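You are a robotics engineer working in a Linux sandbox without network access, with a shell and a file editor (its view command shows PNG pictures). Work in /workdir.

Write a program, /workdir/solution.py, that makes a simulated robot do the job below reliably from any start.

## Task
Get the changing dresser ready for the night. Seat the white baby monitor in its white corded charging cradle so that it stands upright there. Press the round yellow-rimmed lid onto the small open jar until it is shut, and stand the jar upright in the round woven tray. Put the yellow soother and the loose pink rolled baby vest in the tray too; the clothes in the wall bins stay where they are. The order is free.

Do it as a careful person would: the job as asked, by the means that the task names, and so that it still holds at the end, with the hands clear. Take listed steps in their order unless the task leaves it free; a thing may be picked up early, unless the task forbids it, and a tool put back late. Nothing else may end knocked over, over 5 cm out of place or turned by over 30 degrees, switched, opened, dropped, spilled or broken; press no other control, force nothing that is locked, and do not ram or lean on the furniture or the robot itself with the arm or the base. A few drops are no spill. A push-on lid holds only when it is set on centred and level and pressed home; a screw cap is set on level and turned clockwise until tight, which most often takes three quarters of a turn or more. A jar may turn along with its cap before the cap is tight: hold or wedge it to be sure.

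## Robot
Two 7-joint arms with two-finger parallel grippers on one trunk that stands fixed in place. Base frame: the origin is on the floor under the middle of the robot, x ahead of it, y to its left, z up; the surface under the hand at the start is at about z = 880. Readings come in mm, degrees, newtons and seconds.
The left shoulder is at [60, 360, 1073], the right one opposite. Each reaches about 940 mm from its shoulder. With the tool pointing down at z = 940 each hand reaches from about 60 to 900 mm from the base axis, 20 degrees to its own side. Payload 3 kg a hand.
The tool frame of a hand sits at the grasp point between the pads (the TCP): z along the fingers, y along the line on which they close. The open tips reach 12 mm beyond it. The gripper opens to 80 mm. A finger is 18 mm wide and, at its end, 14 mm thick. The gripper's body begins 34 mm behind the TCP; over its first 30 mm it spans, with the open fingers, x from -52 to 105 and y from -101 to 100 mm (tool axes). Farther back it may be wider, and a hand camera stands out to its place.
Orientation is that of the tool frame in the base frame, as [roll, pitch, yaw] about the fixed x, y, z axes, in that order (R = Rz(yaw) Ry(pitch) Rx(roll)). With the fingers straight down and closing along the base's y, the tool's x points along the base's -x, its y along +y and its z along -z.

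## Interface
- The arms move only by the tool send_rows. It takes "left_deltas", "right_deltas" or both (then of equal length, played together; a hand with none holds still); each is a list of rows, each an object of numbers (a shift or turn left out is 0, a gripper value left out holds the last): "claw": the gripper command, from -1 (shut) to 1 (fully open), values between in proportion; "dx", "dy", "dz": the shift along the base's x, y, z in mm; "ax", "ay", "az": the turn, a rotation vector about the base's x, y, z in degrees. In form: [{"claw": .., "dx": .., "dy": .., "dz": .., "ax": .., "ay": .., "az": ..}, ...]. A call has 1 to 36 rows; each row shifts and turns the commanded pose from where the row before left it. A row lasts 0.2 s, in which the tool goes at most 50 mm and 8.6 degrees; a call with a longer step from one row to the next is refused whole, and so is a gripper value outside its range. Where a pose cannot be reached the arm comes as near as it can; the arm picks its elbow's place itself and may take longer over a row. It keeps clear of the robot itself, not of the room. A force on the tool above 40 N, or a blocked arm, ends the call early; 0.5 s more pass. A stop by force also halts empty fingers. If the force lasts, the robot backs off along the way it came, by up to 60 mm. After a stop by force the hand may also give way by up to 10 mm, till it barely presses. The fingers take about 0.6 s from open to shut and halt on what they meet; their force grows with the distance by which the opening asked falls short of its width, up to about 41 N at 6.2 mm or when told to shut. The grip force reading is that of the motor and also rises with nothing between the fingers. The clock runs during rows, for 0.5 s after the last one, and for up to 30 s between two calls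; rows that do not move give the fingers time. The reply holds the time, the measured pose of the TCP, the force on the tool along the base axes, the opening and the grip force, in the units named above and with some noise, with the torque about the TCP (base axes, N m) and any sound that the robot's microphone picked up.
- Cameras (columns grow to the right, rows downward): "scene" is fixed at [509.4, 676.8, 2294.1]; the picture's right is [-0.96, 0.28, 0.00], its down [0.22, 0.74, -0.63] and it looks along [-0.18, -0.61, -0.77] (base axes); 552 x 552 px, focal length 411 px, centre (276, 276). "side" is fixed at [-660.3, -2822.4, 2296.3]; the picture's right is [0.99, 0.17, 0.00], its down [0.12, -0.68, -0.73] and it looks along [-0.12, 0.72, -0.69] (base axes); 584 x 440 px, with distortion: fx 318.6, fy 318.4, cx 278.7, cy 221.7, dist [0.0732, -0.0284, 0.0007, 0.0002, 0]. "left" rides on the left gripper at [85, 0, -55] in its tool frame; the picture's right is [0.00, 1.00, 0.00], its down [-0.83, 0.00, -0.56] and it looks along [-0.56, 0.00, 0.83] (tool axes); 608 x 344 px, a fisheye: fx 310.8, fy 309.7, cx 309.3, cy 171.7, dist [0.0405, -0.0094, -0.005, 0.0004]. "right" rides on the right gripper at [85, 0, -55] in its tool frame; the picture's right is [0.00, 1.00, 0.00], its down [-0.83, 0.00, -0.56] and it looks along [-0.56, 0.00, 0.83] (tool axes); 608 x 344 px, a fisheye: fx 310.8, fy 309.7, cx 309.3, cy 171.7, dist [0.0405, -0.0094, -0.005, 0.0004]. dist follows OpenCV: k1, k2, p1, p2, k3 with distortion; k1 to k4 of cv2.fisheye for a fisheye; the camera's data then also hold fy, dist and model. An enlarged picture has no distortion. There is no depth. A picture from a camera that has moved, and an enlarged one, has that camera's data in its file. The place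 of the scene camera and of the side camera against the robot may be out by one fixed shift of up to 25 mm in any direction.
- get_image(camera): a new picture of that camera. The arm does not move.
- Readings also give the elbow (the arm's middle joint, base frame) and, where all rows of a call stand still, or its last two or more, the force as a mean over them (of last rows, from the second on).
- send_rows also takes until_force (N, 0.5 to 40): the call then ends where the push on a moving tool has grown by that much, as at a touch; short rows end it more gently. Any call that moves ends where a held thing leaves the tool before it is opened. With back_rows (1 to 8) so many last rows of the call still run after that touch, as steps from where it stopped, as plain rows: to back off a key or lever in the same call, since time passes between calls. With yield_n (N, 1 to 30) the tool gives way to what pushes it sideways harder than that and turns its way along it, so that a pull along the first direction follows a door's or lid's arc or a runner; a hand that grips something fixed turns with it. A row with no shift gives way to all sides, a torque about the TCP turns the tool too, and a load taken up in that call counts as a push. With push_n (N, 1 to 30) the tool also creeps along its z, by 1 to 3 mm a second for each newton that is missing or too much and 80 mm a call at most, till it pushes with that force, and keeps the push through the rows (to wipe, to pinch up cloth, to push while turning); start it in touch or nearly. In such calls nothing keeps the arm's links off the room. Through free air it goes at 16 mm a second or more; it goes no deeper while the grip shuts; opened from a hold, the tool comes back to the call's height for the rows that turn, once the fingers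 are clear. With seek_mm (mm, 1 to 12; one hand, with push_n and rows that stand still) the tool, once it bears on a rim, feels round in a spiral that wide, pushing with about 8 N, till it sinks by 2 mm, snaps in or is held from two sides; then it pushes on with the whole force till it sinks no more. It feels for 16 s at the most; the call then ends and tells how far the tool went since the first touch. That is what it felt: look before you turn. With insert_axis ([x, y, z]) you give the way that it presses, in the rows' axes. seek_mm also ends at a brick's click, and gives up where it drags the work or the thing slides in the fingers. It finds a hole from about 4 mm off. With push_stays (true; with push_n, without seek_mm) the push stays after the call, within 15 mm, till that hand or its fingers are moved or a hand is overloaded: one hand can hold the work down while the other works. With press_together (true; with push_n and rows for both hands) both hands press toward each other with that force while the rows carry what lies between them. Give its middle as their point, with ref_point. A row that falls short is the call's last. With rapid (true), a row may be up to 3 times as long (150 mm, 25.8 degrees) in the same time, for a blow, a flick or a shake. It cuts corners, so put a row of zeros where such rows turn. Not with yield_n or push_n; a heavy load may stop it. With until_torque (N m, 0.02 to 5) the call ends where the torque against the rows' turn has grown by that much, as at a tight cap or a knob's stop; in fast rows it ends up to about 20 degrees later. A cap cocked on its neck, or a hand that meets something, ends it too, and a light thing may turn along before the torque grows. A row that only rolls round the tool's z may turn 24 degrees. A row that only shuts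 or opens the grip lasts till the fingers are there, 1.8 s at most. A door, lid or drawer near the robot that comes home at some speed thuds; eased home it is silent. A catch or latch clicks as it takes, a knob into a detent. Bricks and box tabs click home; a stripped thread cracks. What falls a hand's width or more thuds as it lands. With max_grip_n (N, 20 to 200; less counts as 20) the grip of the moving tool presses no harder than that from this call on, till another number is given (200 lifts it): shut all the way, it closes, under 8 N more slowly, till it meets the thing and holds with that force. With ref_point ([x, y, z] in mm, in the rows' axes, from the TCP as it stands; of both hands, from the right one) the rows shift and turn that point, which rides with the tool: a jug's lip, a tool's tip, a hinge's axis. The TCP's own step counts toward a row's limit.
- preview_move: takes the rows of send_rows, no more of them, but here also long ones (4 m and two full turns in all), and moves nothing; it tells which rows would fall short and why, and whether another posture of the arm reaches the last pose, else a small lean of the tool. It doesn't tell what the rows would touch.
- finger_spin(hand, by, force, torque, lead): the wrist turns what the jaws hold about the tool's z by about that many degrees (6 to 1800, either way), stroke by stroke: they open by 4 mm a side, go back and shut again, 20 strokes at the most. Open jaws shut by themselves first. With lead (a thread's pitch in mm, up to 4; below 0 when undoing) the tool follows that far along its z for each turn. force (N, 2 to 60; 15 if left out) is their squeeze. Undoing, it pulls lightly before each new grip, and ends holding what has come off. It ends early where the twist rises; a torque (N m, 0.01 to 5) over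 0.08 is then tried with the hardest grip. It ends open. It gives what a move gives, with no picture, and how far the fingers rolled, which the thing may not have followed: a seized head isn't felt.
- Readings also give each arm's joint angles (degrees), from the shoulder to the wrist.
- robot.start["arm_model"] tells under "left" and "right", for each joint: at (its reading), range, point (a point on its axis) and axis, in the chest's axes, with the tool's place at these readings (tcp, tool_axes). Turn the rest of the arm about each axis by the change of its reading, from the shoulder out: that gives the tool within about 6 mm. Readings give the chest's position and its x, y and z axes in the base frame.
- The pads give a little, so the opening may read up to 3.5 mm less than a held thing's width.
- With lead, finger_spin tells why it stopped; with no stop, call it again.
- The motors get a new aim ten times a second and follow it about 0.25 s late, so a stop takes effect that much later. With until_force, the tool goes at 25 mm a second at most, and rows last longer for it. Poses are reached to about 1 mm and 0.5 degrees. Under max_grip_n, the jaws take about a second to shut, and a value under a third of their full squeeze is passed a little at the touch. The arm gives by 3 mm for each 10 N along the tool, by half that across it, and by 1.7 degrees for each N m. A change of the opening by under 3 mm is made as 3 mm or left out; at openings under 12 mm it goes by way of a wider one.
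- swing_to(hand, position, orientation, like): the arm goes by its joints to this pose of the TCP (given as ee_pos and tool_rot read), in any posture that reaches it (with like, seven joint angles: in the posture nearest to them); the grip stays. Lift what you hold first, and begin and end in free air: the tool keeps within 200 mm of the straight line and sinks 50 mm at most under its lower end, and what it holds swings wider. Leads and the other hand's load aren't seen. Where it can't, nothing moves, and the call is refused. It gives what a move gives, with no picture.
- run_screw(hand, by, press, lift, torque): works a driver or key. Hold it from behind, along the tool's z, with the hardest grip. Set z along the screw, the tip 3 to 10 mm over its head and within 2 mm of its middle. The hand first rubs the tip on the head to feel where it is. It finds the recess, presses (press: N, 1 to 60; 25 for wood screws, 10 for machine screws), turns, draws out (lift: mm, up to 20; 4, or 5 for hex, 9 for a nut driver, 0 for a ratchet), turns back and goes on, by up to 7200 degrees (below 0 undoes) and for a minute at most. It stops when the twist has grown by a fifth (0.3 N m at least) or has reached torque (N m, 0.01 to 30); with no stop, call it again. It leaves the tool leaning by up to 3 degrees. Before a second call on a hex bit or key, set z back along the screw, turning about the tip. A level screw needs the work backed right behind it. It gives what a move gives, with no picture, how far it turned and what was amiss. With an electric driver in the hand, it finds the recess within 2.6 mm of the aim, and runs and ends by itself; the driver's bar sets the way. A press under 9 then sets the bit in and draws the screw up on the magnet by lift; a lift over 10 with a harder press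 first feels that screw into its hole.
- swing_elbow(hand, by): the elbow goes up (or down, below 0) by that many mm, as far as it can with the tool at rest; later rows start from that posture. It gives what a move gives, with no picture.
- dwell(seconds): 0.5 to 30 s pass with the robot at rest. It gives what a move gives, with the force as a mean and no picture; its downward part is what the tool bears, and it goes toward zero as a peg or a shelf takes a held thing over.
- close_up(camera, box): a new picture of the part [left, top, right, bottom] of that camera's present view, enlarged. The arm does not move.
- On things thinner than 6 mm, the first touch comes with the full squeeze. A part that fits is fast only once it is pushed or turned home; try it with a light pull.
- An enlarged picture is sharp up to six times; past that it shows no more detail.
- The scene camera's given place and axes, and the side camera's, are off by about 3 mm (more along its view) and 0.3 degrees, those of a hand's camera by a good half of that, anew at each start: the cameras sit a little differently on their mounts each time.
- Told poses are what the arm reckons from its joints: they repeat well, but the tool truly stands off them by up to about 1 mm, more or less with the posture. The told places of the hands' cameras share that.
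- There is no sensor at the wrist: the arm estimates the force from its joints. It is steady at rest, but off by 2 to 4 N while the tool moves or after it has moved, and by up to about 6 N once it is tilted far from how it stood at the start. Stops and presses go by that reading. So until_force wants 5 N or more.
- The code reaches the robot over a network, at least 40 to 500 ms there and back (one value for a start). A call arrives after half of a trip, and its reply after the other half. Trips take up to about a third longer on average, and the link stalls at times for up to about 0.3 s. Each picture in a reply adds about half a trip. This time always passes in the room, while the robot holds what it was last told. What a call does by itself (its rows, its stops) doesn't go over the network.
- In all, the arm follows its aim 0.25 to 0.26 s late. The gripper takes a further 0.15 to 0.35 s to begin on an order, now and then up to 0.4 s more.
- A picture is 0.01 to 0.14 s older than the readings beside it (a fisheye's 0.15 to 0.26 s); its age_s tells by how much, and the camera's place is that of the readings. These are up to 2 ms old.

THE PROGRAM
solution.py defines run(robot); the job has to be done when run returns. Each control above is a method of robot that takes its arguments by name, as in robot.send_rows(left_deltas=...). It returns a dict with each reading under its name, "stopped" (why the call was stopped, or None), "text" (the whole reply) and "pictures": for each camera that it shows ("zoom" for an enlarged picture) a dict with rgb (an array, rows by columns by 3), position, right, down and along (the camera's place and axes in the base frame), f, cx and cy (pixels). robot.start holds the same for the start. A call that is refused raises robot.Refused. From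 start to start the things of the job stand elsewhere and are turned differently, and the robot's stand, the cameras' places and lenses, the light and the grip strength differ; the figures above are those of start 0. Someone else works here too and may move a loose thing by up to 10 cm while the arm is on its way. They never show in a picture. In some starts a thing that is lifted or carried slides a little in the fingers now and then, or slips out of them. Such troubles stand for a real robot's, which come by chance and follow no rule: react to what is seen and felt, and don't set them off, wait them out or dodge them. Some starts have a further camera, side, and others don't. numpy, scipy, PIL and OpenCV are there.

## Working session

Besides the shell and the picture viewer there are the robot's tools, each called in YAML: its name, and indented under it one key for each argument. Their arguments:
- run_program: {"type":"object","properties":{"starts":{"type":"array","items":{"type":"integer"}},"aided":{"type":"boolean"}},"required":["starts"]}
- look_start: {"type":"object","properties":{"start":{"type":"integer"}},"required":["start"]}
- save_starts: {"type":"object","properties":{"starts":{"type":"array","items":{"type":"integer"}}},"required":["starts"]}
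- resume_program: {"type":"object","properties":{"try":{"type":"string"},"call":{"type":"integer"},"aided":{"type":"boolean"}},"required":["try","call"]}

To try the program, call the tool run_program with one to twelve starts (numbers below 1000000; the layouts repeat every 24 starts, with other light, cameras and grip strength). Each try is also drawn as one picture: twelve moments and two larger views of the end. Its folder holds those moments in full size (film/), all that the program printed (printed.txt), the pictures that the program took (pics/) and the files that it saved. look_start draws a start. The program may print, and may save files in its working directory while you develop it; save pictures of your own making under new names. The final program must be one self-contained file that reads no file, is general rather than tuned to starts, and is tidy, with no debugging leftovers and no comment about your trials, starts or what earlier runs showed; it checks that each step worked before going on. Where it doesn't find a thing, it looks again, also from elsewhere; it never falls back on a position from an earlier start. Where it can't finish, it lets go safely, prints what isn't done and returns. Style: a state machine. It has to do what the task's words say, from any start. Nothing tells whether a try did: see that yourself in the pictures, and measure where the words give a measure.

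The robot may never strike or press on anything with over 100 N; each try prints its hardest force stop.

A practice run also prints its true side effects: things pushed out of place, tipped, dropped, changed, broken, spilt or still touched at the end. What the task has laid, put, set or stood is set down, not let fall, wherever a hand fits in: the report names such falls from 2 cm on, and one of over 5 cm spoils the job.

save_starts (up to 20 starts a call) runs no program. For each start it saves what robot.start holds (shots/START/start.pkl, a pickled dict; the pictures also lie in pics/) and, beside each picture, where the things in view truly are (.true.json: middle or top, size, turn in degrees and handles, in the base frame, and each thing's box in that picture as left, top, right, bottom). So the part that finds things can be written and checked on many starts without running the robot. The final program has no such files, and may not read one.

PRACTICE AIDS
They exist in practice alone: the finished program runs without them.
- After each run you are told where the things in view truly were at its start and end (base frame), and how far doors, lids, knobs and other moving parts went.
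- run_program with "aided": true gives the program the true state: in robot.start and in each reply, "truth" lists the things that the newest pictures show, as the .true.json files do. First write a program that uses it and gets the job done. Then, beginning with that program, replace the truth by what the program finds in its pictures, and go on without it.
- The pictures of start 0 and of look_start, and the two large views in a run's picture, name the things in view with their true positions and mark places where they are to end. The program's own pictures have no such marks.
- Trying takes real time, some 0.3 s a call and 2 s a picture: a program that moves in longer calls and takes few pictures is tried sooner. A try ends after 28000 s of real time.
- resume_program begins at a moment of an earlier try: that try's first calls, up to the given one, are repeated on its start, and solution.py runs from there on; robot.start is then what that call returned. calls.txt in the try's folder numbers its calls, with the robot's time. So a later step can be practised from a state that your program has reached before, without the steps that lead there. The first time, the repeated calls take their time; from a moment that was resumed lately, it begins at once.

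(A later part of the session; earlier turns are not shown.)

```bash
cd /workdir && cat src/c_vision.py src/e_scene.py
```

```text
# ------------------------------------------------------------------------------------ vision

# Hues, as log(red / green) and log(blue / green), that the dresser's top may have under a camera's colour cast.
WOOD_HUES = np.array(list(itertools.product(np.linspace(0, 0.36, 13), np.linspace(-0.48, -0.27, 8))))
SEED_COLOURS = ("pale", "blue", "green", "yellow", "pink", "wicker")
# Shares from 0 to 1 of a thing's colours, of its outline, of it in view and all in all; pixels of its small marks.
Sighting = namedtuple("Sighting", "pose fill edge seen score mark", defaults=(0.0,))
# Masks of a picture: what is covered, and where a pale thing wouldn't stand out either.
Blind = namedtuple("Blind", "covered murky")


def ramp(value, low, high):
    return np.clip((value - low) / (high - low), 0, 1)


class Picture:
    """One picture of a hand camera: its lens and how far each pixel has each colour."""

    def __init__(self, data, wood_hues):
        self.rgb = np.asarray(data["rgb"])
        self.position = np.asarray(data["position"], float)
        self.axes = np.array([data["right"], data["down"], data["along"]], float)
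        self.focal = np.array([data["f"], data.get("fy", data["f"])], float)
        self.centre = np.array([data["cx"], data["cy"]], float)
        self.fisheye = np.r_[np.asarray(data["dist"])[::-1], 1.0] if data.get("model") == "fisheye" else None
        self.size = np.array(self.rgb.shape[1::-1])
        self.wood_hues = wood_hues

    def project(self, points):
        local = (np.asarray(points, float) - self.position) @ self.axes.T
        if self.fisheye is None:
            return self.centre + self.focal * local[..., :2] / np.maximum(local[..., 2:], 1.0)
        off = np.linalg.norm(local[..., :2], axis=-1, keepdims=True) + 1e-9
        angle = np.minimum(np.arctan2(off, local[..., 2:]), 1.6)
        return self.centre + self.focal * local[..., :2] / off * angle * np.polyval(self.fisheye, angle ** 2)

    def on_level(self, pixel, z):
        """The point at height z that a pixel shows, or None above the horizon."""
        flat = (np.asarray(pixel, float) - self.centre) / self.focal
        if self.fisheye is None:
            ray = np.r_[flat, 1.0] @ self.axes
        else:
            angle = bent = np.linalg.norm(flat) + 1e-9
            for _ in range(8):
                angle = bent / np.polyval(self.fisheye, angle ** 2)
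            ray = np.r_[flat / bent * np.sin(angle), np.cos(angle)] @ self.axes
        reach = (z - self.position[2]) / min(ray[2], -1e-9)
        return self.position + ray * reach if ray[2] < -0.1 and reach > 0 else None

    def pixels_per_mm(self, point):
        return self.focal[0] / np.linalg.norm(point - self.position)

    def shows_well(self, kind, pose):
        """False from too close by, and at so low an angle that glare washes the colours out."""
        distance = np.linalg.norm(apply(pose, kind.middle) - self.position)
        return 0.65 * np.ptp(kind.points[:, 1]) < distance < max(2.3 * (self.position[2] - TABLE), 220)

    def contains(self, pixels, margin=0):
        return ((pixels >= margin) & (pixels <= self.size - 1 - margin)).all(axis=-1)

    @cached_property
    def smooth(self):
        return cv2.GaussianBlur(self.rgb.astype(np.float32), (0, 0), 0.8) + 4

    @cached_property
    def shades(self):
        """Hue and, with less weight, brightness: what changes at an edge."""
        bright = self.smooth.mean(axis=2, keepdims=True)
        return np.dstack([self.smooth[..., [0, 2]] / bright, 0.35 * np.log(bright)])

    @cached_property
    def hues(self):
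        return np.log(self.smooth[..., [0, 2]] / self.smooth[..., [1]])

    @cached_property
    def wood(self):
        """The hue of the dresser's top: the commonest one near those that it may have."""
        hues = self.hues[::4, ::4].reshape(-1, 2)
        wood = max(self.wood_hues, key=lambda hue: np.sum(np.linalg.norm(hues - hue, axis=1) < 0.05))
        for radius in (0.12, 0.08, 0.06):
            near = hues[np.linalg.norm(hues - wood, axis=1) < radius]
            if len(near) > 0.15 * len(hues):
                wood = np.median(near, axis=0)
        return wood.astype(np.float32)

    @cached_property
    def colours(self):
        """Shares from 0 to 1, judged against the wood so that light and colour cast drop out."""
        red, blue = np.moveaxis(self.hues - self.wood, -1, 0)
        cool, rosy = 0.88 * blue - 0.47 * red, 0.47 * blue + 0.88 * red
        pink = ramp(rosy, 0.06, 0.14) * ramp(cool, -0.25, -0.1)
        green = ramp(-rosy, 0.07, 0.17) * ramp(-red, 0.12, 0.22)
        yellow = ramp(0.12 * np.minimum(cool + 0.25, 0) - rosy, 0.05, 0.13) * ramp(cool, 0.08, -0.04) * (1 - green)
        pale = np.maximum(ramp(cool, 0.03, 0.13) * (1 - pink), green)
        wicker = ramp(-cool, 0.06, 0.2) * ramp(rosy, -0.2, -0.1)
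        light = self.smooth[..., 0] / np.median(self.smooth[::4, ::4, 0])
        return {"pink": pink, "green": green, "yellow": yellow, "pale": pale,
                "dark": ramp(light, 0.75, 0.4) * (1 - wicker),
                "screen": ramp(light, 0.95, 0.7) * ramp(-red, 0.12, 0.22),
                "label": np.minimum(1 - yellow, ramp(np.maximum(cool, -2 * red), 0.05, 0.2)),
                "blue": ramp(cool, 0.38, 0.48),
                "teat": ramp(rosy, -0.28, -0.16),
                "wicker": cv2.morphologyEx(wicker, cv2.MORPH_CLOSE, np.ones((5, 5), np.uint8))}

    def outline(self, points):
        """Points along the silhouette of a convex body, a few pixels apart."""
        rays = points - self.position
        sight = rays.mean(axis=0) / np.linalg.norm(rays.mean(axis=0))
        across = np.cross(sight, self.axes[1])
        across /= np.linalg.norm(across)
        plane = rays @ np.array([across, np.cross(sight, across)]).T / np.maximum(rays @ sight, 1.0)[:, None]
        hull = cv2.convexHull((1000 * plane).astype(np.float32), returnPoints=False).ravel()
        hull = np.r_[hull, hull[0]]
        run = np.r_[0, np.cumsum(np.linalg.norm(np.diff(plane[hull], axis=0), axis=1))]
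        steps = np.linspace(0, run[-1], int(np.clip(run[-1] * self.focal[0] / 3, 16, 140)), endpoint=False)
        return np.column_stack([np.interp(steps, run, points[hull, i]) for i in range(3)])

    def area(self, points):
        """Pixels that a convex body takes, those outside the picture too."""
        return max(cv2.contourArea(cv2.convexHull(self.project(points).astype(np.float32))), 1.0)

    def paint(self, canvas, points, value=1):
        """Fill the silhouette of a convex body on a canvas of the picture's size."""
        if ((points - self.position) @ self.axes[2]).max() > 0:
            pixels = np.clip(self.project(self.outline(points)), -5000, 5000)
            cv2.fillPoly(canvas, [np.round(pixels * 8).astype(np.int32)], value, shift=3)

    def mask_of(self, bodies, grow=0):
        canvas = np.zeros(self.rgb.shape[:2], np.uint8)
        for points in bodies:
            self.paint(canvas, points)
        return cv2.dilate(canvas, np.ones((2 * grow + 1, 2 * grow + 1), np.uint8))


def sample(image, pixels):
    pixels = pixels.astype(np.float32)
    return cv2.remap(image, pixels[..., 0], pixels[..., 1], cv2.INTER_LINEAR, borderMode=cv2.BORDER_REPLICATE)


def either_side(profiles, window):
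    """Means of the samples just before and just after each place along the profiles."""
    means = sliding_window_view(profiles, window, axis=1).mean(axis=-1)
    return means[:, :-window - 1], means[:, window + 1:]


def inside_polygon(pixels, polygon):
    sides = np.roll(polygon, -1, axis=0) - polygon
    offset = pixels[:, None] - polygon
    cross = sides[:, 0] * offset[..., 1] - sides[:, 1] * offset[..., 0]
    return (cross > 0).all(axis=1) | (cross < 0).all(axis=1)


def find_edges(picture, kind, pose, blind, reach):
    """Search across the expected outline, `reach` mm each way, for where the colour ends.

    Returns the visible outline points, their normals and the pixel offsets (NaN without an edge).
    """
    parts = kind.parts_shown(pose, picture.position)
    outlines = [picture.outline(apply(pose, part.points)) for part in parts]
    polygons = [picture.project(points) for points in outlines]
    scale = picture.pixels_per_mm(apply(pose, kind.middle))
    window = int(np.clip(1.25 * kind.rough * scale, 2, 5 * kind.rough))
    span = int(np.clip(reach * scale, 2, 45))
    steps = np.arange(-span - window, span + window + 1)
    found = [(np.zeros((0, 3)), np.zeros((0, 2)), np.zeros(0))]
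    for index, (part, points, pixels) in enumerate(zip(parts, outlines, polygons)):
        if part.patch:
            continue
        hidden = blind.murky if part.colour == "pale" else blind.covered
        tangents = np.roll(pixels, -1, axis=0) - np.roll(pixels, 1, axis=0)
        normals = tangents[:, ::-1] * (1, -1) / (np.linalg.norm(tangents, axis=1, keepdims=True) + 1e-9)
        normals *= np.sign(np.sum(normals * (pixels - pixels.mean(axis=0))))
        keep = picture.contains(pixels, window + 1) & (sample(hidden, (pixels + window * normals)[None])[0] == 0)
        for other, polygon in enumerate(polygons):
            if other > index or (other < index and parts[other].colour == part.colour):
                keep &= ~inside_polygon(pixels + normals, polygon)
        if not keep.any():
            continue
        points, pixels, normals = points[keep], pixels[keep], normals[keep]
        line = pixels[:, None] + steps[:, None] * normals[:, None]
        inside, outside = either_side(sample(picture.colours[part.colour], line), window)
        shades = sample(picture.shades, line)
        contrast = np.linalg.norm(np.subtract(*either_side(shades, window)), axis=2)
        drop = np.maximum(inside - outside, (part.colour != "wicker") * 0.9 * inside * contrast / (contrast + 0.1))
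        blocked = (sample(hidden, line) > 0) | ~picture.contains(line)
        drop[sliding_window_view(blocked, 2 * window + 1, axis=1).any(axis=2)] = 0
        places = steps[window:-window]
        rows, best = np.arange(len(points)), np.argmax(drop - 0.3 * np.abs(places) / span, axis=1)
        view = shades[rows[:, None], best[:, None] + np.arange(2 * window + 1)]
        view -= view[:, -1:]
        level = (view * view[:, :1]).sum(axis=2) / ((view[:, :1] ** 2).sum(axis=2) + 1e-6)
        offsets = places[best] - window - 0.5 + np.clip(level, 0, 1).sum(axis=1)
        found.append((points, normals, np.where(drop[rows, best] > 0.35, offsets, np.nan)))
    return tuple(np.concatenate(column) for column in zip(*found))


def freedoms_on_table(kind, pose):
    """Ways a pose may change, as rows of (shift, turn), each scaled by how far it is likely to."""
    ways = [(30, 0, 0, 0, 0, 0), (0, 30, 0, 0, 0, 0)]
    if not (kind.round and abs(pose[2, 2]) > 0.99):
        ways.append((0, 0, 0, 0, 0, 20))
    return np.array(ways, float)


def fit(picture, kind, pose, blind, freedoms=None):
    """Move a pose within its freedoms till the thing's outline lies on the picture's edges."""
    freedoms = freedoms_on_table(kind, pose) if freedoms is None else freedoms
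    total = np.zeros(len(freedoms))
    for reach in kind.rough * np.array([12, 8, 6, 4, 2.5, 1.7, 1.7]):
        points, normals, offsets = find_edges(picture, kind, pose, blind, reach)
        hit = ~np.isnan(offsets)
        if hit.sum() < 6:
            break
        points, normals, offsets = points[hit], normals[hit], offsets[hit]
        middle = apply(pose, kind.middle)
        speeds = freedoms[:, None, :3] + np.cross(np.radians(freedoms[:, None, 3:]), points - middle)
        slopes = ((picture.project(points + 1e-3 * speeds) - picture.project(points)) * normals).sum(axis=2).T / 1e-3
        spread, step = max(0.35 * reach * picture.pixels_per_mm(middle), 0.8), np.zeros(len(freedoms))
        for _ in range(3):
            weights = 1 / (1 + ((offsets - slopes @ step) / spread) ** 2) ** 2 / (3 * spread) ** 2
            step = np.linalg.solve(slopes.T @ (weights[:, None] * slopes) + np.eye(len(freedoms)),
                                   slopes.T @ (weights * offsets) - total)
        total += step
        change = step @ freedoms
        pose = shifted(turned(pose, change[3:], middle), change[:3])
    return judge(picture, kind, pose, blind)


def judge(picture, kind, pose, blind):
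    """How well a pose explains the picture: colours inside, edges around, and the share in view."""
    labels, parts = np.zeros_like(blind.covered), kind.parts_shown(pose, picture.position)
    for index, part in enumerate(parts):
        picture.paint(labels, apply(pose, part.points), index + 1)
    left, top, width, height = cv2.boundingRect(labels)
    box = np.s_[top:top + height, left:left + width]
    shares = []
    for index, part in enumerate(parts):
        hidden = blind.murky if part.colour == "pale" else blind.covered
        shares.append(picture.colours[part.colour][box][(labels[box] == index + 1) & (hidden[box] == 0)])
    shown = sum(map(len, shares))
    if shown < 20:
        return Sighting(pose, 0.0, 0.0, 0.0, 0.0)
    fill = np.concatenate(shares).mean()
    in_view = [len(share) / picture.area(apply(pose, part.points)) for part, share in zip(parts, shares)]
    marks = [share for part, share, view in zip(parts, shares, in_view)
             if part is not kind.parts[0] and len(share) > 3 and view > 0.2]
    offsets = find_edges(picture, kind, pose, blind, 2.5 * kind.rough)[2]
    slack = max(1.2, kind.rough * picture.pixels_per_mm(apply(pose, kind.middle)))
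    edge = np.nan_to_num(1 / (1 + (offsets / slack) ** 4)).sum() / (len(offsets) + 2)
    seen = max(shown / picture.area(apply(pose, kind.points)),
               *(0.3 * view for part, view in zip(parts, in_view) if not part.patch))
    score = fill ** 2 * (0.3 + 0.7 * edge) * (0.5 + 0.5 * min([mark.mean() for mark in marks] + [0.6]) / 0.6)
    return Sighting(pose, fill, edge, min(seen, 1.0), score, sum(mark.sum() * mark.mean() for mark in marks))


def blobs(picture, part, region):
    """Middles of the patches of a part's colour that are large enough to be it, largest first."""
    mask = ((picture.colours[part.colour] > 0.8) & region).astype(np.uint8)
    if part.patch:
        mask = cv2.morphologyEx(mask, cv2.MORPH_CLOSE, np.ones((5, 5), np.uint8))
    mask = cv2.morphologyEx(mask, cv2.MORPH_OPEN, np.ones((3, 3), np.uint8))
    contours = cv2.findContours(mask, cv2.RETR_EXTERNAL, cv2.CHAIN_APPROX_SIMPLE)[0]
    face = np.prod(np.sort(np.ptp(part.points, axis=0))[1:])
    for contour in sorted(contours, key=cv2.contourArea, reverse=True)[:6]:
        moments, area = cv2.moments(cv2.convexHull(contour)), cv2.contourArea(contour)
        if area > 8:
            pixel = np.array([moments["m10"], moments["m01"]]) / moments["m00"]
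            point = picture.on_level(pixel, TABLE + part.points[:, 2].mean())
            if point is not None and area > 0.12 * face * picture.pixels_per_mm(point) ** 2:
                yield pixel


# -------------------------------------------------------------------------- what stands where

SURE = 0.5      # least score of a sighting that counts
PLAIN = 0.75    # score of a sighting that needs no second thought
FALLEN = 0.8    # a search trusts the sighting of a fallen thing by this much less


def distance_to(solid, points):
    """Signed distance from points, given in the solid's frame."""
    low, high = np.array(solid.low, float), np.array(solid.high, float)
    offset, half = points - (low + high) / 2, (high - low) / 2
    gaps = np.abs(offset) - half
    if solid.rounded:
        radial = np.hypot(offset[..., 0], offset[..., 1]) - half[0]
        gaps = np.stack([np.maximum(radial, -radial - solid.wall) if solid.wall else radial, gaps[..., 2]], axis=-1)
    return np.linalg.norm(np.maximum(gaps, 0), axis=-1) + np.minimum(gaps.max(axis=-1), 0)


def spare_from(solid, points, radii):
    return (distance_to(solid, points) - radii).min(axis=-1) - solid.pad


def confirms(sighting):
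    """Where a thing is expected, a good outline makes up for colours lost to shade or glare."""
    return sighting.score > SURE and sighting.edge > 0.5 or sighting.edge > 0.64 and sighting.fill > 0.4


def merit(sighting):
    """The score, and more for marks in view: they show a slide along the outline, which the outline doesn't."""
    return sighting.score + 0.05 * np.log1p(sighting.mark / 100)


def right_way_round(picture, sighting, blind):
    """Only its aerial tells the monitor's front from its back, and its head from its foot."""
    kind = KINDS["monitor"]
    poses = [turned(sighting.pose, 180 * axis, apply(sighting.pose, kind.middle)) for axis in sighting.pose[:3, :3].T]
    other = max((judge(picture, kind, pose, blind) for pose in poses if pose[2, 2] > -0.5), key=lambda s: s.mark)
    return other if other.mark > 1.3 * sighting.mark + 10 else sighting


class Scene:
    """The poses of the things, kept up to date from the pictures."""

    def __init__(self):
        self.names = ["cradle", "tray", "monitor", "jar", "lid", "soother", "vest"]
        self.poses = {}
        self.doubt = {}
        self.anchor = None              # where the cradle has been seen more than once
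        self.lost = set(self.names)     # to be searched for
        self.unseen = set()             # expected at their poses, but not yet seen there

    @property
    def room(self):
        """The furniture's frame: where the cradle stands, or stood before it was pushed."""
        return self.anchor if self.anchor is not None or "cradle" in self.lost else self.poses["cradle"]

    def middle(self, name):
        return apply(self.poses[name], KINDS[name].middle)

    def local(self, name, point):
        return apply(inverse(self.poses[name]), point)

    def has_fallen(self, name):
        return KINDS[name].upright and self.poses[name][2, 2] < 0.9

    def on_top(self, point, margin=0.0):
        if self.room is None:
            return 150 < point[0] < 1100 and -900 < point[1] < 600
        local = apply(inverse(self.room), point)[:2]
        return bool(np.all(local > TOP_LOW + margin) and np.all(local < TOP_HIGH - margin))

    def floor_at(self, name, point):
        """The height of what would carry a thing at this place."""
        def near(other, radius):
            return other in self.poses and other != name and np.hypot(*self.local(other, point)[:2]) < radius

        if name == "lid" and near("jar", 32):
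            return self.poses["jar"][2, 3] + LID_ON_RIM
        if name != "cradle" and near("tray", TRAY_INNER):
            return TABLE + TRAY_FLOOR
        return TABLE + SEAT[2] * (name != "tray" and near("cradle", 50))

    def clearance(self, points, radii=0.0, without=()):
        """Room to spare, over the last axis of points, from the furniture and the things."""
        placed = [(self.poses[name], KINDS[name].solids) for name in self.poses if name not in without]
        if self.room is not None:
            placed.append((self.room, FURNITURE))
        spare = np.full(points.shape[:-2], 100.0)
        for pose, solids in placed:
            local = apply(inverse(pose), points)
            low, high = local.reshape(-1, 3).min(axis=0), local.reshape(-1, 3).max(axis=0)
            for solid in solids:
                if np.all(low < np.add(solid.high, 130)) and np.all(high > np.subtract(solid.low, 130)):
                    spare = np.minimum(spare, spare_from(solid, local, radii))
        return spare

    def observe(self, picture, covered, held=None):
        """Follow the things that should be in this picture and search it for those that are lost."""
        names = [name for name in self.names if name != held]
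        for name in names:
            if name not in self.lost or name == "cradle" and name in self.poses:
                self.track(picture, name, self.blind(picture, covered, name, held))
        for _ in range(2):
            found = [self.search(picture, name, self.blind(picture, covered, name, held))
                     for name in names if name in self.lost]
            if not any(found):
                break

    def blind(self, picture, covered, name, held):
        """What hides a thing in this picture, and which backdrops are as pale as the pale things."""
        covered, murky = covered.copy(), np.zeros_like(covered)
        if self.room is not None:
            murky = 1 - self.top_mask(picture)
        far = np.linalg.norm(self.middle(name) - picture.position) if name not in self.lost else np.inf
        for other in set(self.poses) - self.lost - {name, held, "tray"}:
            kind = KINDS[other]
            mask = picture.mask_of([apply(self.poses[other], part.points) for part in kind.parts], grow=2)
            if np.linalg.norm(self.middle(other) - picture.position) < far:
                covered |= mask
            elif kind.parts[0].colour == "pale":
                murky |= mask
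        if not {name, "tray"} & self.lost and name not in ("tray", held):
            pieces = apply(self.poses["tray"], TRAY_WALL)
            covered |= picture.mask_of(pieces[np.linalg.norm(pieces.mean(axis=1) - picture.position, axis=1) < far])
        return Blind(covered, murky | covered)

    def top_mask(self, picture):
        """The pixels that show the dresser's top, or something in front of it."""
        (x0, y0), (x1, y1) = TOP_LOW + 4, TOP_HIGH - 4
        corners = apply(self.room, [(x0, y0, 0), (x1, y0, 0), (x1, y1, 0), (x0, y1, 0)])
        rim = np.vstack([np.linspace(a, b, 60) for a, b in zip(corners, np.roll(corners, -1, axis=0))])
        mask = np.zeros(picture.rgb.shape[:2], np.uint8)
        return cv2.fillPoly(mask, [np.clip(picture.project(rim), -5000, 5000).round().astype(np.int32)], 1)

    def track(self, picture, name, blind):
        kind, pose = KINDS[name], self.poses[name]
        expected = judge(picture, kind, pose, blind)
        if expected.seen < 0.2 or not picture.shows_well(kind, pose):
            return
        sighting = fit(picture, kind, pose, blind)
        if confirms(sighting) and sighting.seen > 0.2:
            self.note(picture, name, sighting, blind)
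        elif expected.seen > 0.6 or expected.fill < 0.3:
            self.lost.add(name)

    def track_held(self, picture, covered, name, tool, pose):
        """The pose in the tool frame of a thing that may have slid or swung between the fingers."""
        kind, (x, y, z, tcp) = KINDS[name], tool[:3].T
        freedoms = np.array([[*6 * x, 0, 0, 0], [*3 * y, 0, 0, 0], [*6 * z, 0, 0, 0], [0, 0, 0, *5 * y]])
        self.poses[name] = tool @ pose
        blind = self.blind(picture, covered, name, None)
        best = fit(picture, kind, tool @ pose, blind, freedoms)
        if best.seen < 0.15:
            return pose
        starts = [shifted(tool @ pose, -drop * UP) for drop in (8, 16, 24, 32)]
        if best.score < PLAIN and not (kind.soft and best.fill > PLAIN):
            slides = [across * x + along * z for across in range(-36, 37, 9) for along in range(-9, 37, 9)]
            guesses = [judge(picture, kind, shifted(turned(tool @ pose, swing * y, tcp), slide), blind)
                       for slide in slides if slide[2] < 5 for swing in range(-45, 46, 15)]
            starts += [guess.pose for guess in sorted(guesses, key=lambda s: s.score * np.sqrt(s.seen))[-8:]]
        others = [fit(picture, kind, start, blind, freedoms) for start in starts]
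        others = [s for s in others if s.seen > 0.25 and (s.score > SURE + 0.1 or s.edge > PLAIN)
                  and merit(s) > merit(best) + 0.08 and s.edge > min(best.edge + 0.05, 0.9)]
        best = max([best] + others, key=merit)
        if confirms(best):
            self.unseen.discard(name)
            change = np.abs(apply(best.pose - tool @ pose, kind.points)).max()
            gain = merit(best) - merit(judge(picture, kind, tool @ pose, blind))
            return inverse(tool) @ best.pose if gain > 0.006 * (change - 3) else pose
        if not kind.soft:
            self.unseen.add(name)
        return pose

    def search(self, picture, name, blind):
        """Try the thing on every patch of its colours, in every way that it can lie."""
        kind, guesses = KINDS[name], []
        rests = kind.rests if name in self.poses else kind.rests[:1]
        floors = {TABLE, TABLE + TRAY_FLOOR, TABLE + SEAT[2]}
        if "jar" in self.poses:
            floors.add(self.floor_at(name, self.middle("jar")))
        for part in {part.colour: part for part in kind.parts[::-1] if part.colour in SEED_COLOURS}.values():
            centre = part.points.mean(axis=0)
            for pixel in blobs(picture, part, (blind.murky if part.colour == "pale" else blind.covered) == 0):
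                tries = []
                for rest, floor in itertools.product(rests, floors):
                    for yaw in range(0, 360, rest.step):
                        pose = kind.resting(rest, 0, 0, yaw, floor)
                        point = picture.on_level(pixel, apply(pose, centre)[2])
                        if point is not None:
                            pose = shifted(pose, point - apply(pose, centre))
                            middle = apply(pose, kind.middle)
                            if self.on_top(middle, -10) and self.floor_at(name, middle) == floor:
                                tries.append(judge(picture, kind, pose, blind))
                guesses += sorted(tries, key=lambda s: s.score * s.seen, reverse=True)[:3]
        poses = [guess.pose for guess in sorted(guesses, key=lambda s: s.score * s.seen, reverse=True)[:8]]
        if name in self.poses:
            poses.append(self.poses[name])
        sightings = [fit(picture, kind, pose, blind) for pose in poses]
        sightings = [s if s.pose[2, 2] > 0.99 else s._replace(score=FALLEN * s.score) for s in sightings]
        sightings = [s for s in sightings if s.score > SURE and s.seen > 0.5 and picture.shows_well(kind, s.pose)]
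        if sightings:
            self.note(picture, name, max(sightings, key=lambda s: s.score * np.sqrt(s.seen)), blind)
        return bool(sightings)

    def note(self, picture, name, sighting, blind):
        """Take a sighting over, unless an earlier one from a better place says about the same."""
        if name == "monitor" and (righted := right_way_round(picture, sighting, blind)) is not sighting:
            sighting, self.doubt[name] = righted, np.inf
        middle = apply(sighting.pose, KINDS[name].middle)
        doubt = 0.008 * np.sum((middle - picture.position) ** 2) / (picture.position[2] - TABLE) / sighting.seen ** 1.5
        moved = name in self.lost or np.linalg.norm(middle - self.middle(name)) > 3 + 1.5 * doubt
        if moved or doubt < 1.4 * self.doubt[name]:
            self.poses[name], self.doubt[name] = sighting.pose, doubt
        if name == "cradle" and not moved and np.abs(apply(self.room - self.poses[name], 150 * np.eye(3))).max() < 15:
            self.anchor = self.poses[name]
        self.lost.discard(name)
        self.unseen.discard(name)

    def put(self, name, pose, down):
        """Expect a thing that is let go at this pose to settle on what is under it."""
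        kind, axis = KINDS[name], pose[:3, :3] @ down
        middle = apply(pose, kind.middle)
        pose = turned(pose, np.degrees(np.cross(axis, -UP)) / np.sinc(angle_between(axis, -UP) / 180), middle)
        self.poses[name] = shifted(pose, (self.floor_at(name, middle) - kind.lowest(pose)) * UP)
        self.doubt[name] = 5.0
        self.lost.discard(name)
        self.unseen.add(name)

    def join(self):
        """From now on the jar and its lid are one thing."""
        self.names = [name for name in self.names if name not in ("jar", "lid")] + ["shut jar"]
        self.poses["shut jar"], self.doubt["shut jar"] = self.poses.pop("jar"), 5.0
        self.poses.pop("lid")
        self.lost -= {"jar", "lid"}
        self.unseen = self.unseen - {"jar", "lid"} | {"shut jar"}
```

```bash
cd /workdir && cat src/f_hand.py src/g_plan.py
```

```text
# ---------------------------------------------------------------------------------- the hands

OPEN = 80.0
# What a hand holds: its pose in the tool frame, its axis that is to point down, and its width.
Load = namedtuple("Load", "name pose down width")


class Setback(Exception):
    """A step didn't go as it should."""


def row_of(change):
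    return dict(zip(("dx", "dy", "dz", "ax", "ay", "az"), change.round(3).tolist()))


def claw_for(opening):
    return min(2 * opening / OPEN - 1, 1.0)


class Hand:
    """One arm with its gripper and camera."""

    def __init__(self, robot, side):
        self.robot, self.side, self.reading = robot, side, robot.start
        chest = frame(robot.start["chest position"])
        chest[:3, :3] = np.array(robot.start["chest axes"]).T
        self.arm = Arm(robot.start["arm_model"][side], chest)
        self.outward = 1 if side == "left" else -1
        self.yaw = 0.0
        self.wood_hues = WOOD_HUES
        self.camera_error = None
        self.load = None
        self.parked = False
        self.snapped = False
        self.failures = []

    def read(self, name):
        return np.array(self.reading[f"{self.side}_{name}"], float)

    @property
    def pose(self):
        return frame(self.read("ee_pos"), *self.read("tool_rot")[::-1])

    @property
    def stance(self):
        return stance_of(self.pose, self.yaw)

    @property
    def joints(self):
        return self.read("joint angles")

    @property
    def wound_up(self):
        return abs(self.joints[2]) > 90

    @property
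    def opening(self):
        return float(self.read("gripper_width"))

    @property
    def underside(self):
        """The height of the load's lowest point."""
        return KINDS[self.load.name].lowest(self.pose @ self.load.pose)

    def own(self, stance):
        """A stance of the left hand, mirrored for the right one."""
        return stance * np.array([1, self.outward, 1, self.outward, 1])

    def send(self, rows, **options):
        self.reading = self.robot.send_rows(**{f"{self.side}_deltas": rows}, **options)
        self.snapped |= "snap" in self.reading["text"]
        return self.reading["stopped"]

    def rows(self, stances, step, turn):
        """The rows that lead through the stances, with a halt at each, and the yaw after each row."""
        pose, rows = self.pose, []
        for leg in sampled([self.stance] + list(stances), step, turn):
            for stance in np.vstack([leg, leg[-1]]):
                goal = tool_pose(stance)
                spin = Rotation.from_matrix(goal[:3, :3] @ pose[:3, :3].T).as_rotvec(degrees=True)
                count = int(np.linalg.norm(spin) / (turn + 1)) + 1
                rows += [(row_of(np.r_[goal[:3, 3] - pose[:3, 3], spin] / count), stance[3])] * count
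                pose = goal
        return rows + rows[-1:]

    def can_follow(self, stances):
        rows = [row for row, _ in self.rows(stances, 150, 30)]
        return "fall short" not in self.robot.preview_move(**{f"{self.side}_deltas": rows[:36]})["text"]

    def move(self, *stances, step=45.0, touch=None, opening=None):
        """Go straight through the stances.  True if all the way, False after a touch of `touch` N."""
        self.parked = False
        rows = self.rows(stances, step, 7.5 if self.load is None else 6.0)
        if opening is not None:
            rows[0][0]["claw"] = claw_for(opening)
        for first in range(0, len(rows), 36):
            batch, yaws = zip(*rows[first:first + 36])
            stopped = self.send(list(batch), **({"until_force": touch} if touch else {}))
            self.yaw = min(yaws, key=lambda yaw: abs(wrapped(yaw - heading(self.pose))))
            if self.load and not self.holds():
                raise Setback(f"the {self.load.name} slipped from the fingers")
            if stopped and touch:
                return False
            if stopped:
                raise Setback(stopped)
        return True

    def glide(self, shift=(0, 0, 0), turn=(0, 0, 0)):
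        """Shift and turn the tool in the base's axes, to where no stance leads."""
        stopped = self.send([row_of(np.r_[shift, turn] / 20)] * 20 + [row_of(np.zeros(6))] * 2)
        if stopped:
            raise Setback(stopped)

    def settle(self, stance, within):
        """Make up for what the last move left over."""
        for _ in range(3):
            if np.linalg.norm((self.stance - stance)[:3]) < within:
                return
            self.move(stance)
        if np.linalg.norm((self.stance - stance)[:3]) > 4:
            raise Setback("the hand doesn't get where it should")

    def ease(self):
        """Bring the elbow back up, in free air, so that the shoulder doesn't wind up from move to move."""
        with suppress(self.robot.Refused):
            if self.wound_up:
                self.reading = self.robot.swing_to(hand=self.side, position=self.read("ee_pos").tolist(),
                                                   orientation=self.read("tool_rot").tolist(),
                                                   like=self.arm.rest.tolist())
            if abs(self.joints[2]) > 20 and not self.wound_up:
                self.reading = self.robot.swing_elbow(hand=self.side, by=200)

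    def holds(self):
        return self.opening > 0.5 * self.load.width and self.read("finger_force") > 4

    def shut(self, force):
        self.send([{"claw": -1}], max_grip_n=force)
        for _ in range(5):
            before = self.opening
            self.send([{"claw": -1}] * 2)
            if abs(self.opening - before) < 0.5:
                break

    def open(self, opening):
        self.load = None
        for _ in range(3):
            self.send([{"claw": claw_for(opening)}] * 2)
            if abs(self.opening - opening) < 3.5:
                break

    def picture(self, data=None):
        """A picture from where the camera truly sits, and the mask of the fingers in it."""
        data = data or self.robot.get_image(camera=self.side)["pictures"][self.side]
        picture = Picture(data, self.wood_hues)
        if self.wood_hues is WOOD_HUES:
            self.wood_hues = [picture.wood]
        if self.camera_error is None and self.opening > OPEN - 2:
            self.calibrate(picture)
        if self.camera_error is not None:
            picture.position = picture.position - self.pose[:3, :3] @ self.camera_error
        fingers = [apply(self.pose, block(np.minimum(a, b), np.maximum(a, b))) for a, b in finger_boxes(self.opening)]
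        return picture, picture.mask_of(fingers, grow=2)

    def calibrate(self, picture):
        """The finger pads seem shifted by as much as the camera sits off its told place."""
        clear = np.zeros(picture.rgb.shape[:2], np.uint8)
        sighting = fit(picture, pads(self.opening), self.pose, Blind(clear, clear), 10 * np.eye(3, 6))
        if sighting.score > 0.55:
            self.camera_error = (inverse(self.pose) @ sighting.pose)[:3, 3]


# --------------------------------------------------------------------------------- planning

HOVER = 70.0        # from here the open hand goes in to grip
LIFT = 15.0         # a thing is lifted by this much, and lowered from as high
LOW_TILT = 30.0     # with more tilt, the camera would meet the table before the fingertips
ALIKE = (20, 20, 20, 40, 12)    # stances that differ by less would fail in the same way
# Where a thing is to go: spots under it and their costs, its yaws there and their costs (None for any),
# what bears it, how it is turned against that, and whether a fallen thing is to go on lying.
Goal = namedtuple("Goal", "spots costs headings support turn lying", defaults=(None, None, 0, False))
Option = namedtuple("Option", "cost stance joints")
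Move = namedtuple("Move", "cost name hand grip pick place goal")


def opening_for(width):
    return min(OPEN, width + 34)


def balls_for(opening, load=None):
    balls = hand_balls(opening)
    if load is None:
        return balls
    points = apply(load.pose, KINDS[load.name].skin)
    return np.vstack([balls, np.c_[points, np.zeros(len(points))]])


def load_of(name, pose, stance, width, lying=False):
    """What a hand at this stance holds once it has gripped the thing at this pose."""
    down = -UP if KINDS[name].upright and not lying else -pose[2, :3]
    return Load(name, inverse(tool_pose(stance)) @ pose, down, width)


class Planner:
    """Finds grips, places and ways that the arms reach and that keep clear of everything."""

    def __init__(self, scene, hands):
        self.scene, self.hands = scene, hands

    def spare(self, hand, points, radii, without):
        """Room to spare around balls of this arm, from the room, the things and the other arm."""
        other_arm = [spare_from(solid, points * (1, hand.outward, 1), radii) for solid in PARKED_ARM]
        return np.min([self.scene.clearance(points, radii, without), *other_arm], axis=0)

    def hand_spare(self, hand, stances, balls, without, floor):
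        """Room to spare around the hand at each stance; the fingertips may come close to the floor."""
        points = apply(tool_pose(stances), balls[:, :3])
        body = (points[..., 2] - balls[:, 3])[..., (balls[:, 2] < -30) & (balls[:, 3] + np.abs(balls[:, 0]) > 15)]
        spare = np.minimum(self.spare(hand, points, balls[:, 3], without), 2 * (body.min(axis=-1) - floor - 5))
        return np.where(points[..., 2].min(axis=-1) > floor - 1, spare, -20.0)

    def arm_spare(self, hand, joints, without):
        return self.spare(hand, *hand.arm.balls(joints), without)

    def best(self, hand, start, stances, costs, balls, without, floor, bound=np.inf):
        """The cheapest of the stances that can be gone into, from above and along the fingers, or None."""
        away = stances[:, :3] - hand.arm.points[0]
        twist = wrapped(stances[:, 3] - np.degrees(np.arctan2(away[:, 1], away[:, 0])))
        costs = (costs + 0.8 * (twist / 180) ** 2 + 0.3 * np.abs(stances[:, 3] - start.stance[3]) / 180
                 + 0.3 * np.abs(stances[:, 4]) / 45 + np.linalg.norm(away, axis=1) / 1000
                 + ramp(hand.outward * stances[:, 1], 0, -300)
                 + 2.5 * sum((np.abs(stances - failed) < ALIKE).all(axis=1) for failed in hand.failures))
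        wrists = backed(stances, 207)[:, :3] - hand.arm.points[0]
        least = -4 if hand.load else 0      # a plan that is under way isn't dropped for a hair's breadth
        order = [i for i in np.argsort(costs) if np.linalg.norm(wrists[i]) < 800 and abs(stances[i, 4]) < 60]
        best = None
        for first in range(0, len(order), 40):
            batch = np.array([i for i in order[first:first + 40] if costs[i] < bound])
            if not len(batch):
                break
            ends = stances[batch]
            column = np.stack([ends, raised(ends, LIFT), backed(ends, HOVER / 2), backed(ends, HOVER)], axis=1)
            spare = self.hand_spare(hand, column, balls, without, floor).min(axis=1)
            batch, ends, spare = batch[spare > least], ends[spare > least], spare[spare > least]
            if not len(batch):
                continue
            above, reached = hand.arm.follow(start.joints, start.stance, backed(ends, HOVER))
            joints, arrived = hand.arm.follow(above, backed(ends, HOVER), ends, steps=2)
            spare = np.min([spare, self.arm_spare(hand, above, without), self.arm_spare(hand, joints, without)], axis=0)
            total = costs[batch] + hand.arm.strain(joints) + 3 * ramp(spare, 22, 0) ** 2
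            total[~(reached & arrived & (spare > least))] = np.inf
            if total.min() < bound:
                bound = total.min()
                best = Option(bound, ends[total.argmin()], joints[total.argmin()])
        return best

    def beside(self, name):
        """The things that a grip on this one needn't keep clear of: itself and what carries it."""
        floor = KINDS[name].lowest(self.scene.poses[name])
        return (name, "jar") if name == "lid" and floor > TABLE + 40 else (name,)

    def picks(self, name):
        """The best stance for each hand, grip and tilt."""
        pose, found = self.scene.poses[name], []
        floor = KINDS[name].lowest(pose)
        for hand, grip in itertools.product(self.hands, KINDS[name].grips_at(pose)):
            balls = balls_for(opening_for(grip.width))
            for tilt in grip.tilts:
                tools = pose @ tool_pose([(*grip.point, yaw, tilt) for yaw in grip.yaws])
                level = [tool for tool in tools if abs(tool[2, 1]) < 0.05]
                stances = np.array([stance_of(tool, near) for tool in level for near in (-180, 180)]).reshape(-1, 5)
                stances = stances[np.abs(stances[:, 3]) < 235]
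                pick = self.best(hand, hand, stances, grip.cost, balls, self.beside(name), floor)
                if pick:
                    found.append((hand, grip, pick))
        return sorted(found, key=lambda entry: entry[2].cost)

    def stances_at(self, load, spots, yaws):
        """Stances, by spot and yaw of the hand, that bring the load to rest on these spots."""
        kind, down = KINDS[load.name], load.pose[:3, :3] @ load.down
        tilt = np.degrees(np.arctan2(down[0], down[2]))
        tools = tool_pose([(0, 0, 0, yaw, LOW_TILT if 0 < tilt - LOW_TILT < kind.lean else tilt) for yaw in yaws])
        stances = np.array([stance_of(tool, yaw) for tool, yaw in zip(tools, yaws)])
        stances[:, :2] = -apply(tools @ load.pose, kind.middle)[:, :2]
        stances[:, 2] = -kind.lowest(tools[0] @ load.pose)
        return stances + (np.asarray(spots) @ np.eye(3, 5))[:, None]

    def place(self, hand, start, load, goal, bound=np.inf):
        if goal.headings is None:
            yaws = start.stance[3] + np.arange(-360, 361, 20)
            turn_costs = np.zeros(len(yaws))
        else:
            own = heading(tool_pose(self.stances_at(load, [(0, 0, 0)], [0])[0, 0]) @ load.pose)
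            yaws = np.add.outer(wrapped(np.array(list(goal.headings)) - own), (-360, 0, 360)).ravel()
            turn_costs = np.repeat(list(goal.headings.values()), 3)
        keep = np.abs(yaws) < 235
        stances = self.stances_at(load, goal.spots, yaws[keep]).reshape(-1, 5)
        already_over = (start is hand) & (np.abs(stances - start.stance)[:, (0, 1, 3)] < 10).all(axis=1)
        costs = np.add.outer(goal.costs, turn_costs[keep]).ravel() - already_over
        balls = balls_for(opening_for(load.width), load)
        return self.best(hand, start, stances, costs, balls, (load.name, goal.support), goal.spots[0][2], bound)

    def move(self, name, goal, picks=None):
        """The cheapest way to bring a thing to its goal in one grip, or None."""
        best = None
        for hand, grip, pick in self.picks(name) if picks is None else picks:
            load = load_of(name, self.scene.poses[name], pick.stance, grip.width, goal.lying)
            place = self.place(hand, pick, load, goal, best.cost - pick.cost if best else np.inf)
            if place:
                best = Move(pick.cost + place.cost, name, hand, grip, pick.stance, place.stance, goal)
        return best

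    def can_put_down(self, hand):
        """Whether the load, lowered as it is, would stand on the open top."""
        load = hand.load
        kind, pose = KINDS[load.name], hand.pose @ load.pose
        lowered, middle = raised(hand.stance, TABLE - kind.lowest(pose)), apply(pose, kind.middle)
        balls = balls_for(opening_for(load.width), load)
        return (angle_between(pose[:3, :3] @ load.down, -UP) < 10 and self.scene.on_top(middle, 50)
                and self.scene.floor_at(load.name, middle) == TABLE
                and self.hand_spare(hand, lowered[None], balls, (load.name,), TABLE)[0] > 0)

    def after(self, move):
        """A planner for the scene as it will be after a move."""
        scene = copy.copy(self.scene)
        pose = tool_pose(move.place) @ inverse(tool_pose(move.pick)) @ scene.poses[move.name]
        scene.poses = {**scene.poses, move.name: pose}
        return Planner(scene, self.hands)

    def route(self, hand, end):
        """Stances that lead to `end` clear of everything, low with a load and high without; or None."""
        start, load, room = hand.stance, hand.load, self.scene.room
        if room is None:
            return [end]
        without = (load.name,) if load else ()
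        balls = balls_for(hand.opening if load else OPEN, load)
        hang = start[2] - apply(hand.pose, balls[:, :3])[:, 2].min()
        length = np.linalg.norm((end - start)[:2] + 1e-3)
        far = length > 60 or abs(end[3] - start[3]) > 30
        heights = (0, 42, 58, 76, 110, 150, 190, 230) if load else (0, 60, 120, 190, 240, 300)[3 * far:]
        along = np.r_[(end - start)[:2] + 1e-3, 0, 0, 0] / length
        across, inward = np.r_[-along[1], along[0], 0, 0, 0], np.r_[room[:3, 0], 0, 0]
        short_of = [np.r_[end[:2], start[2], end[3:]] - by * along for by in (90, 130, 190, 260) if by < length - 20]

        def drawn_out(stance):
            return stance - max(apply(inverse(room), stance[:3])[0] + 270, 0) * inward

        ways = []
        for height in heights:
            a, b = (raised(stance, max(TABLE + height + hang - stance[2], 0)) for stance in (start, end))
            ways += [[a, b], [b], [a], [a, drawn_out(a), drawn_out(b), b], [drawn_out(start), drawn_out(b), b],
                     [a, np.r_[a[:3], b[3:]], b], [a, np.r_[b[:3], a[3:]], b]]
            ways += [[a, (a + b) / 2 + aside * across, b] for aside in (-160, -80, 80, 160)]
            if load:
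                ways += [[low, np.r_[low[:2], max(low[2], b[2]), low[3:]], b] for low in short_of]
                ways += [[a, b - by * inward] for by in (40, 80)] + [[a, drawn_out(a), drawn_out(b), b - 60 * inward]]
        rated = {}
        for way in ways:
            way = [start] + [b for a, b in zip([start] + way, way) if np.abs(b - a).max() > 1 < np.abs(b - end).max()]
            stances = np.vstack([start] + sampled(way + [end], 15, 5))
            height = stances[:, 2].mean() - hang - TABLE
            if load is None or all(self.scene.on_top(stance[:3], 10) for stance in way[1:]):
                cost = 15 * len(stances) + 25 * len(way) + (6 * height if load else 0)
                rated[np.round(way).tobytes()] = cost, way + [end], stances
        need = min(12, *self.hand_spare(hand, np.array([start, end]), balls, without, TABLE - 3)) - 1
        usable = []
        for cost, way, stances in sorted(rated.values(), key=lambda entry: entry[0]):
            if usable and cost > min(entry[0] for entry in usable):
                break
            lack = need - self.hand_spare(hand, stances, balls, without, TABLE - 3).min()
            if lack < max(need, 0) + 3:
                usable.append((cost + 150 * max(lack, 0) + self.arm_penalty(hand, way, without), way[1:]))
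        for cost, way in sorted(usable, key=lambda entry: entry[0])[:5]:
            if np.isfinite(cost) and hand.can_follow(way):
                return way
        return None

    def arm_penalty(self, hand, way, without):
        """Infinite if the arm would touch something on this way, high if it would come off badly."""
        joints, penalty = hand.joints, 0.0
        least = min(self.arm_spare(hand, joints[None], without)[0], 0) - 4
        for start, leg in zip(way, sampled(way, 30, 10)):
            postures, reached = hand.arm.follow(joints, start, leg)
            if self.arm_spare(hand, postures, without).min() < least:
                return np.inf
            joints, penalty = postures[-1], penalty + 2000 * (not reached.all())
        return penalty + 600 * (abs(joints[2]) > max(MOST_TWIST, abs(hand.joints[2]) + 20))
```

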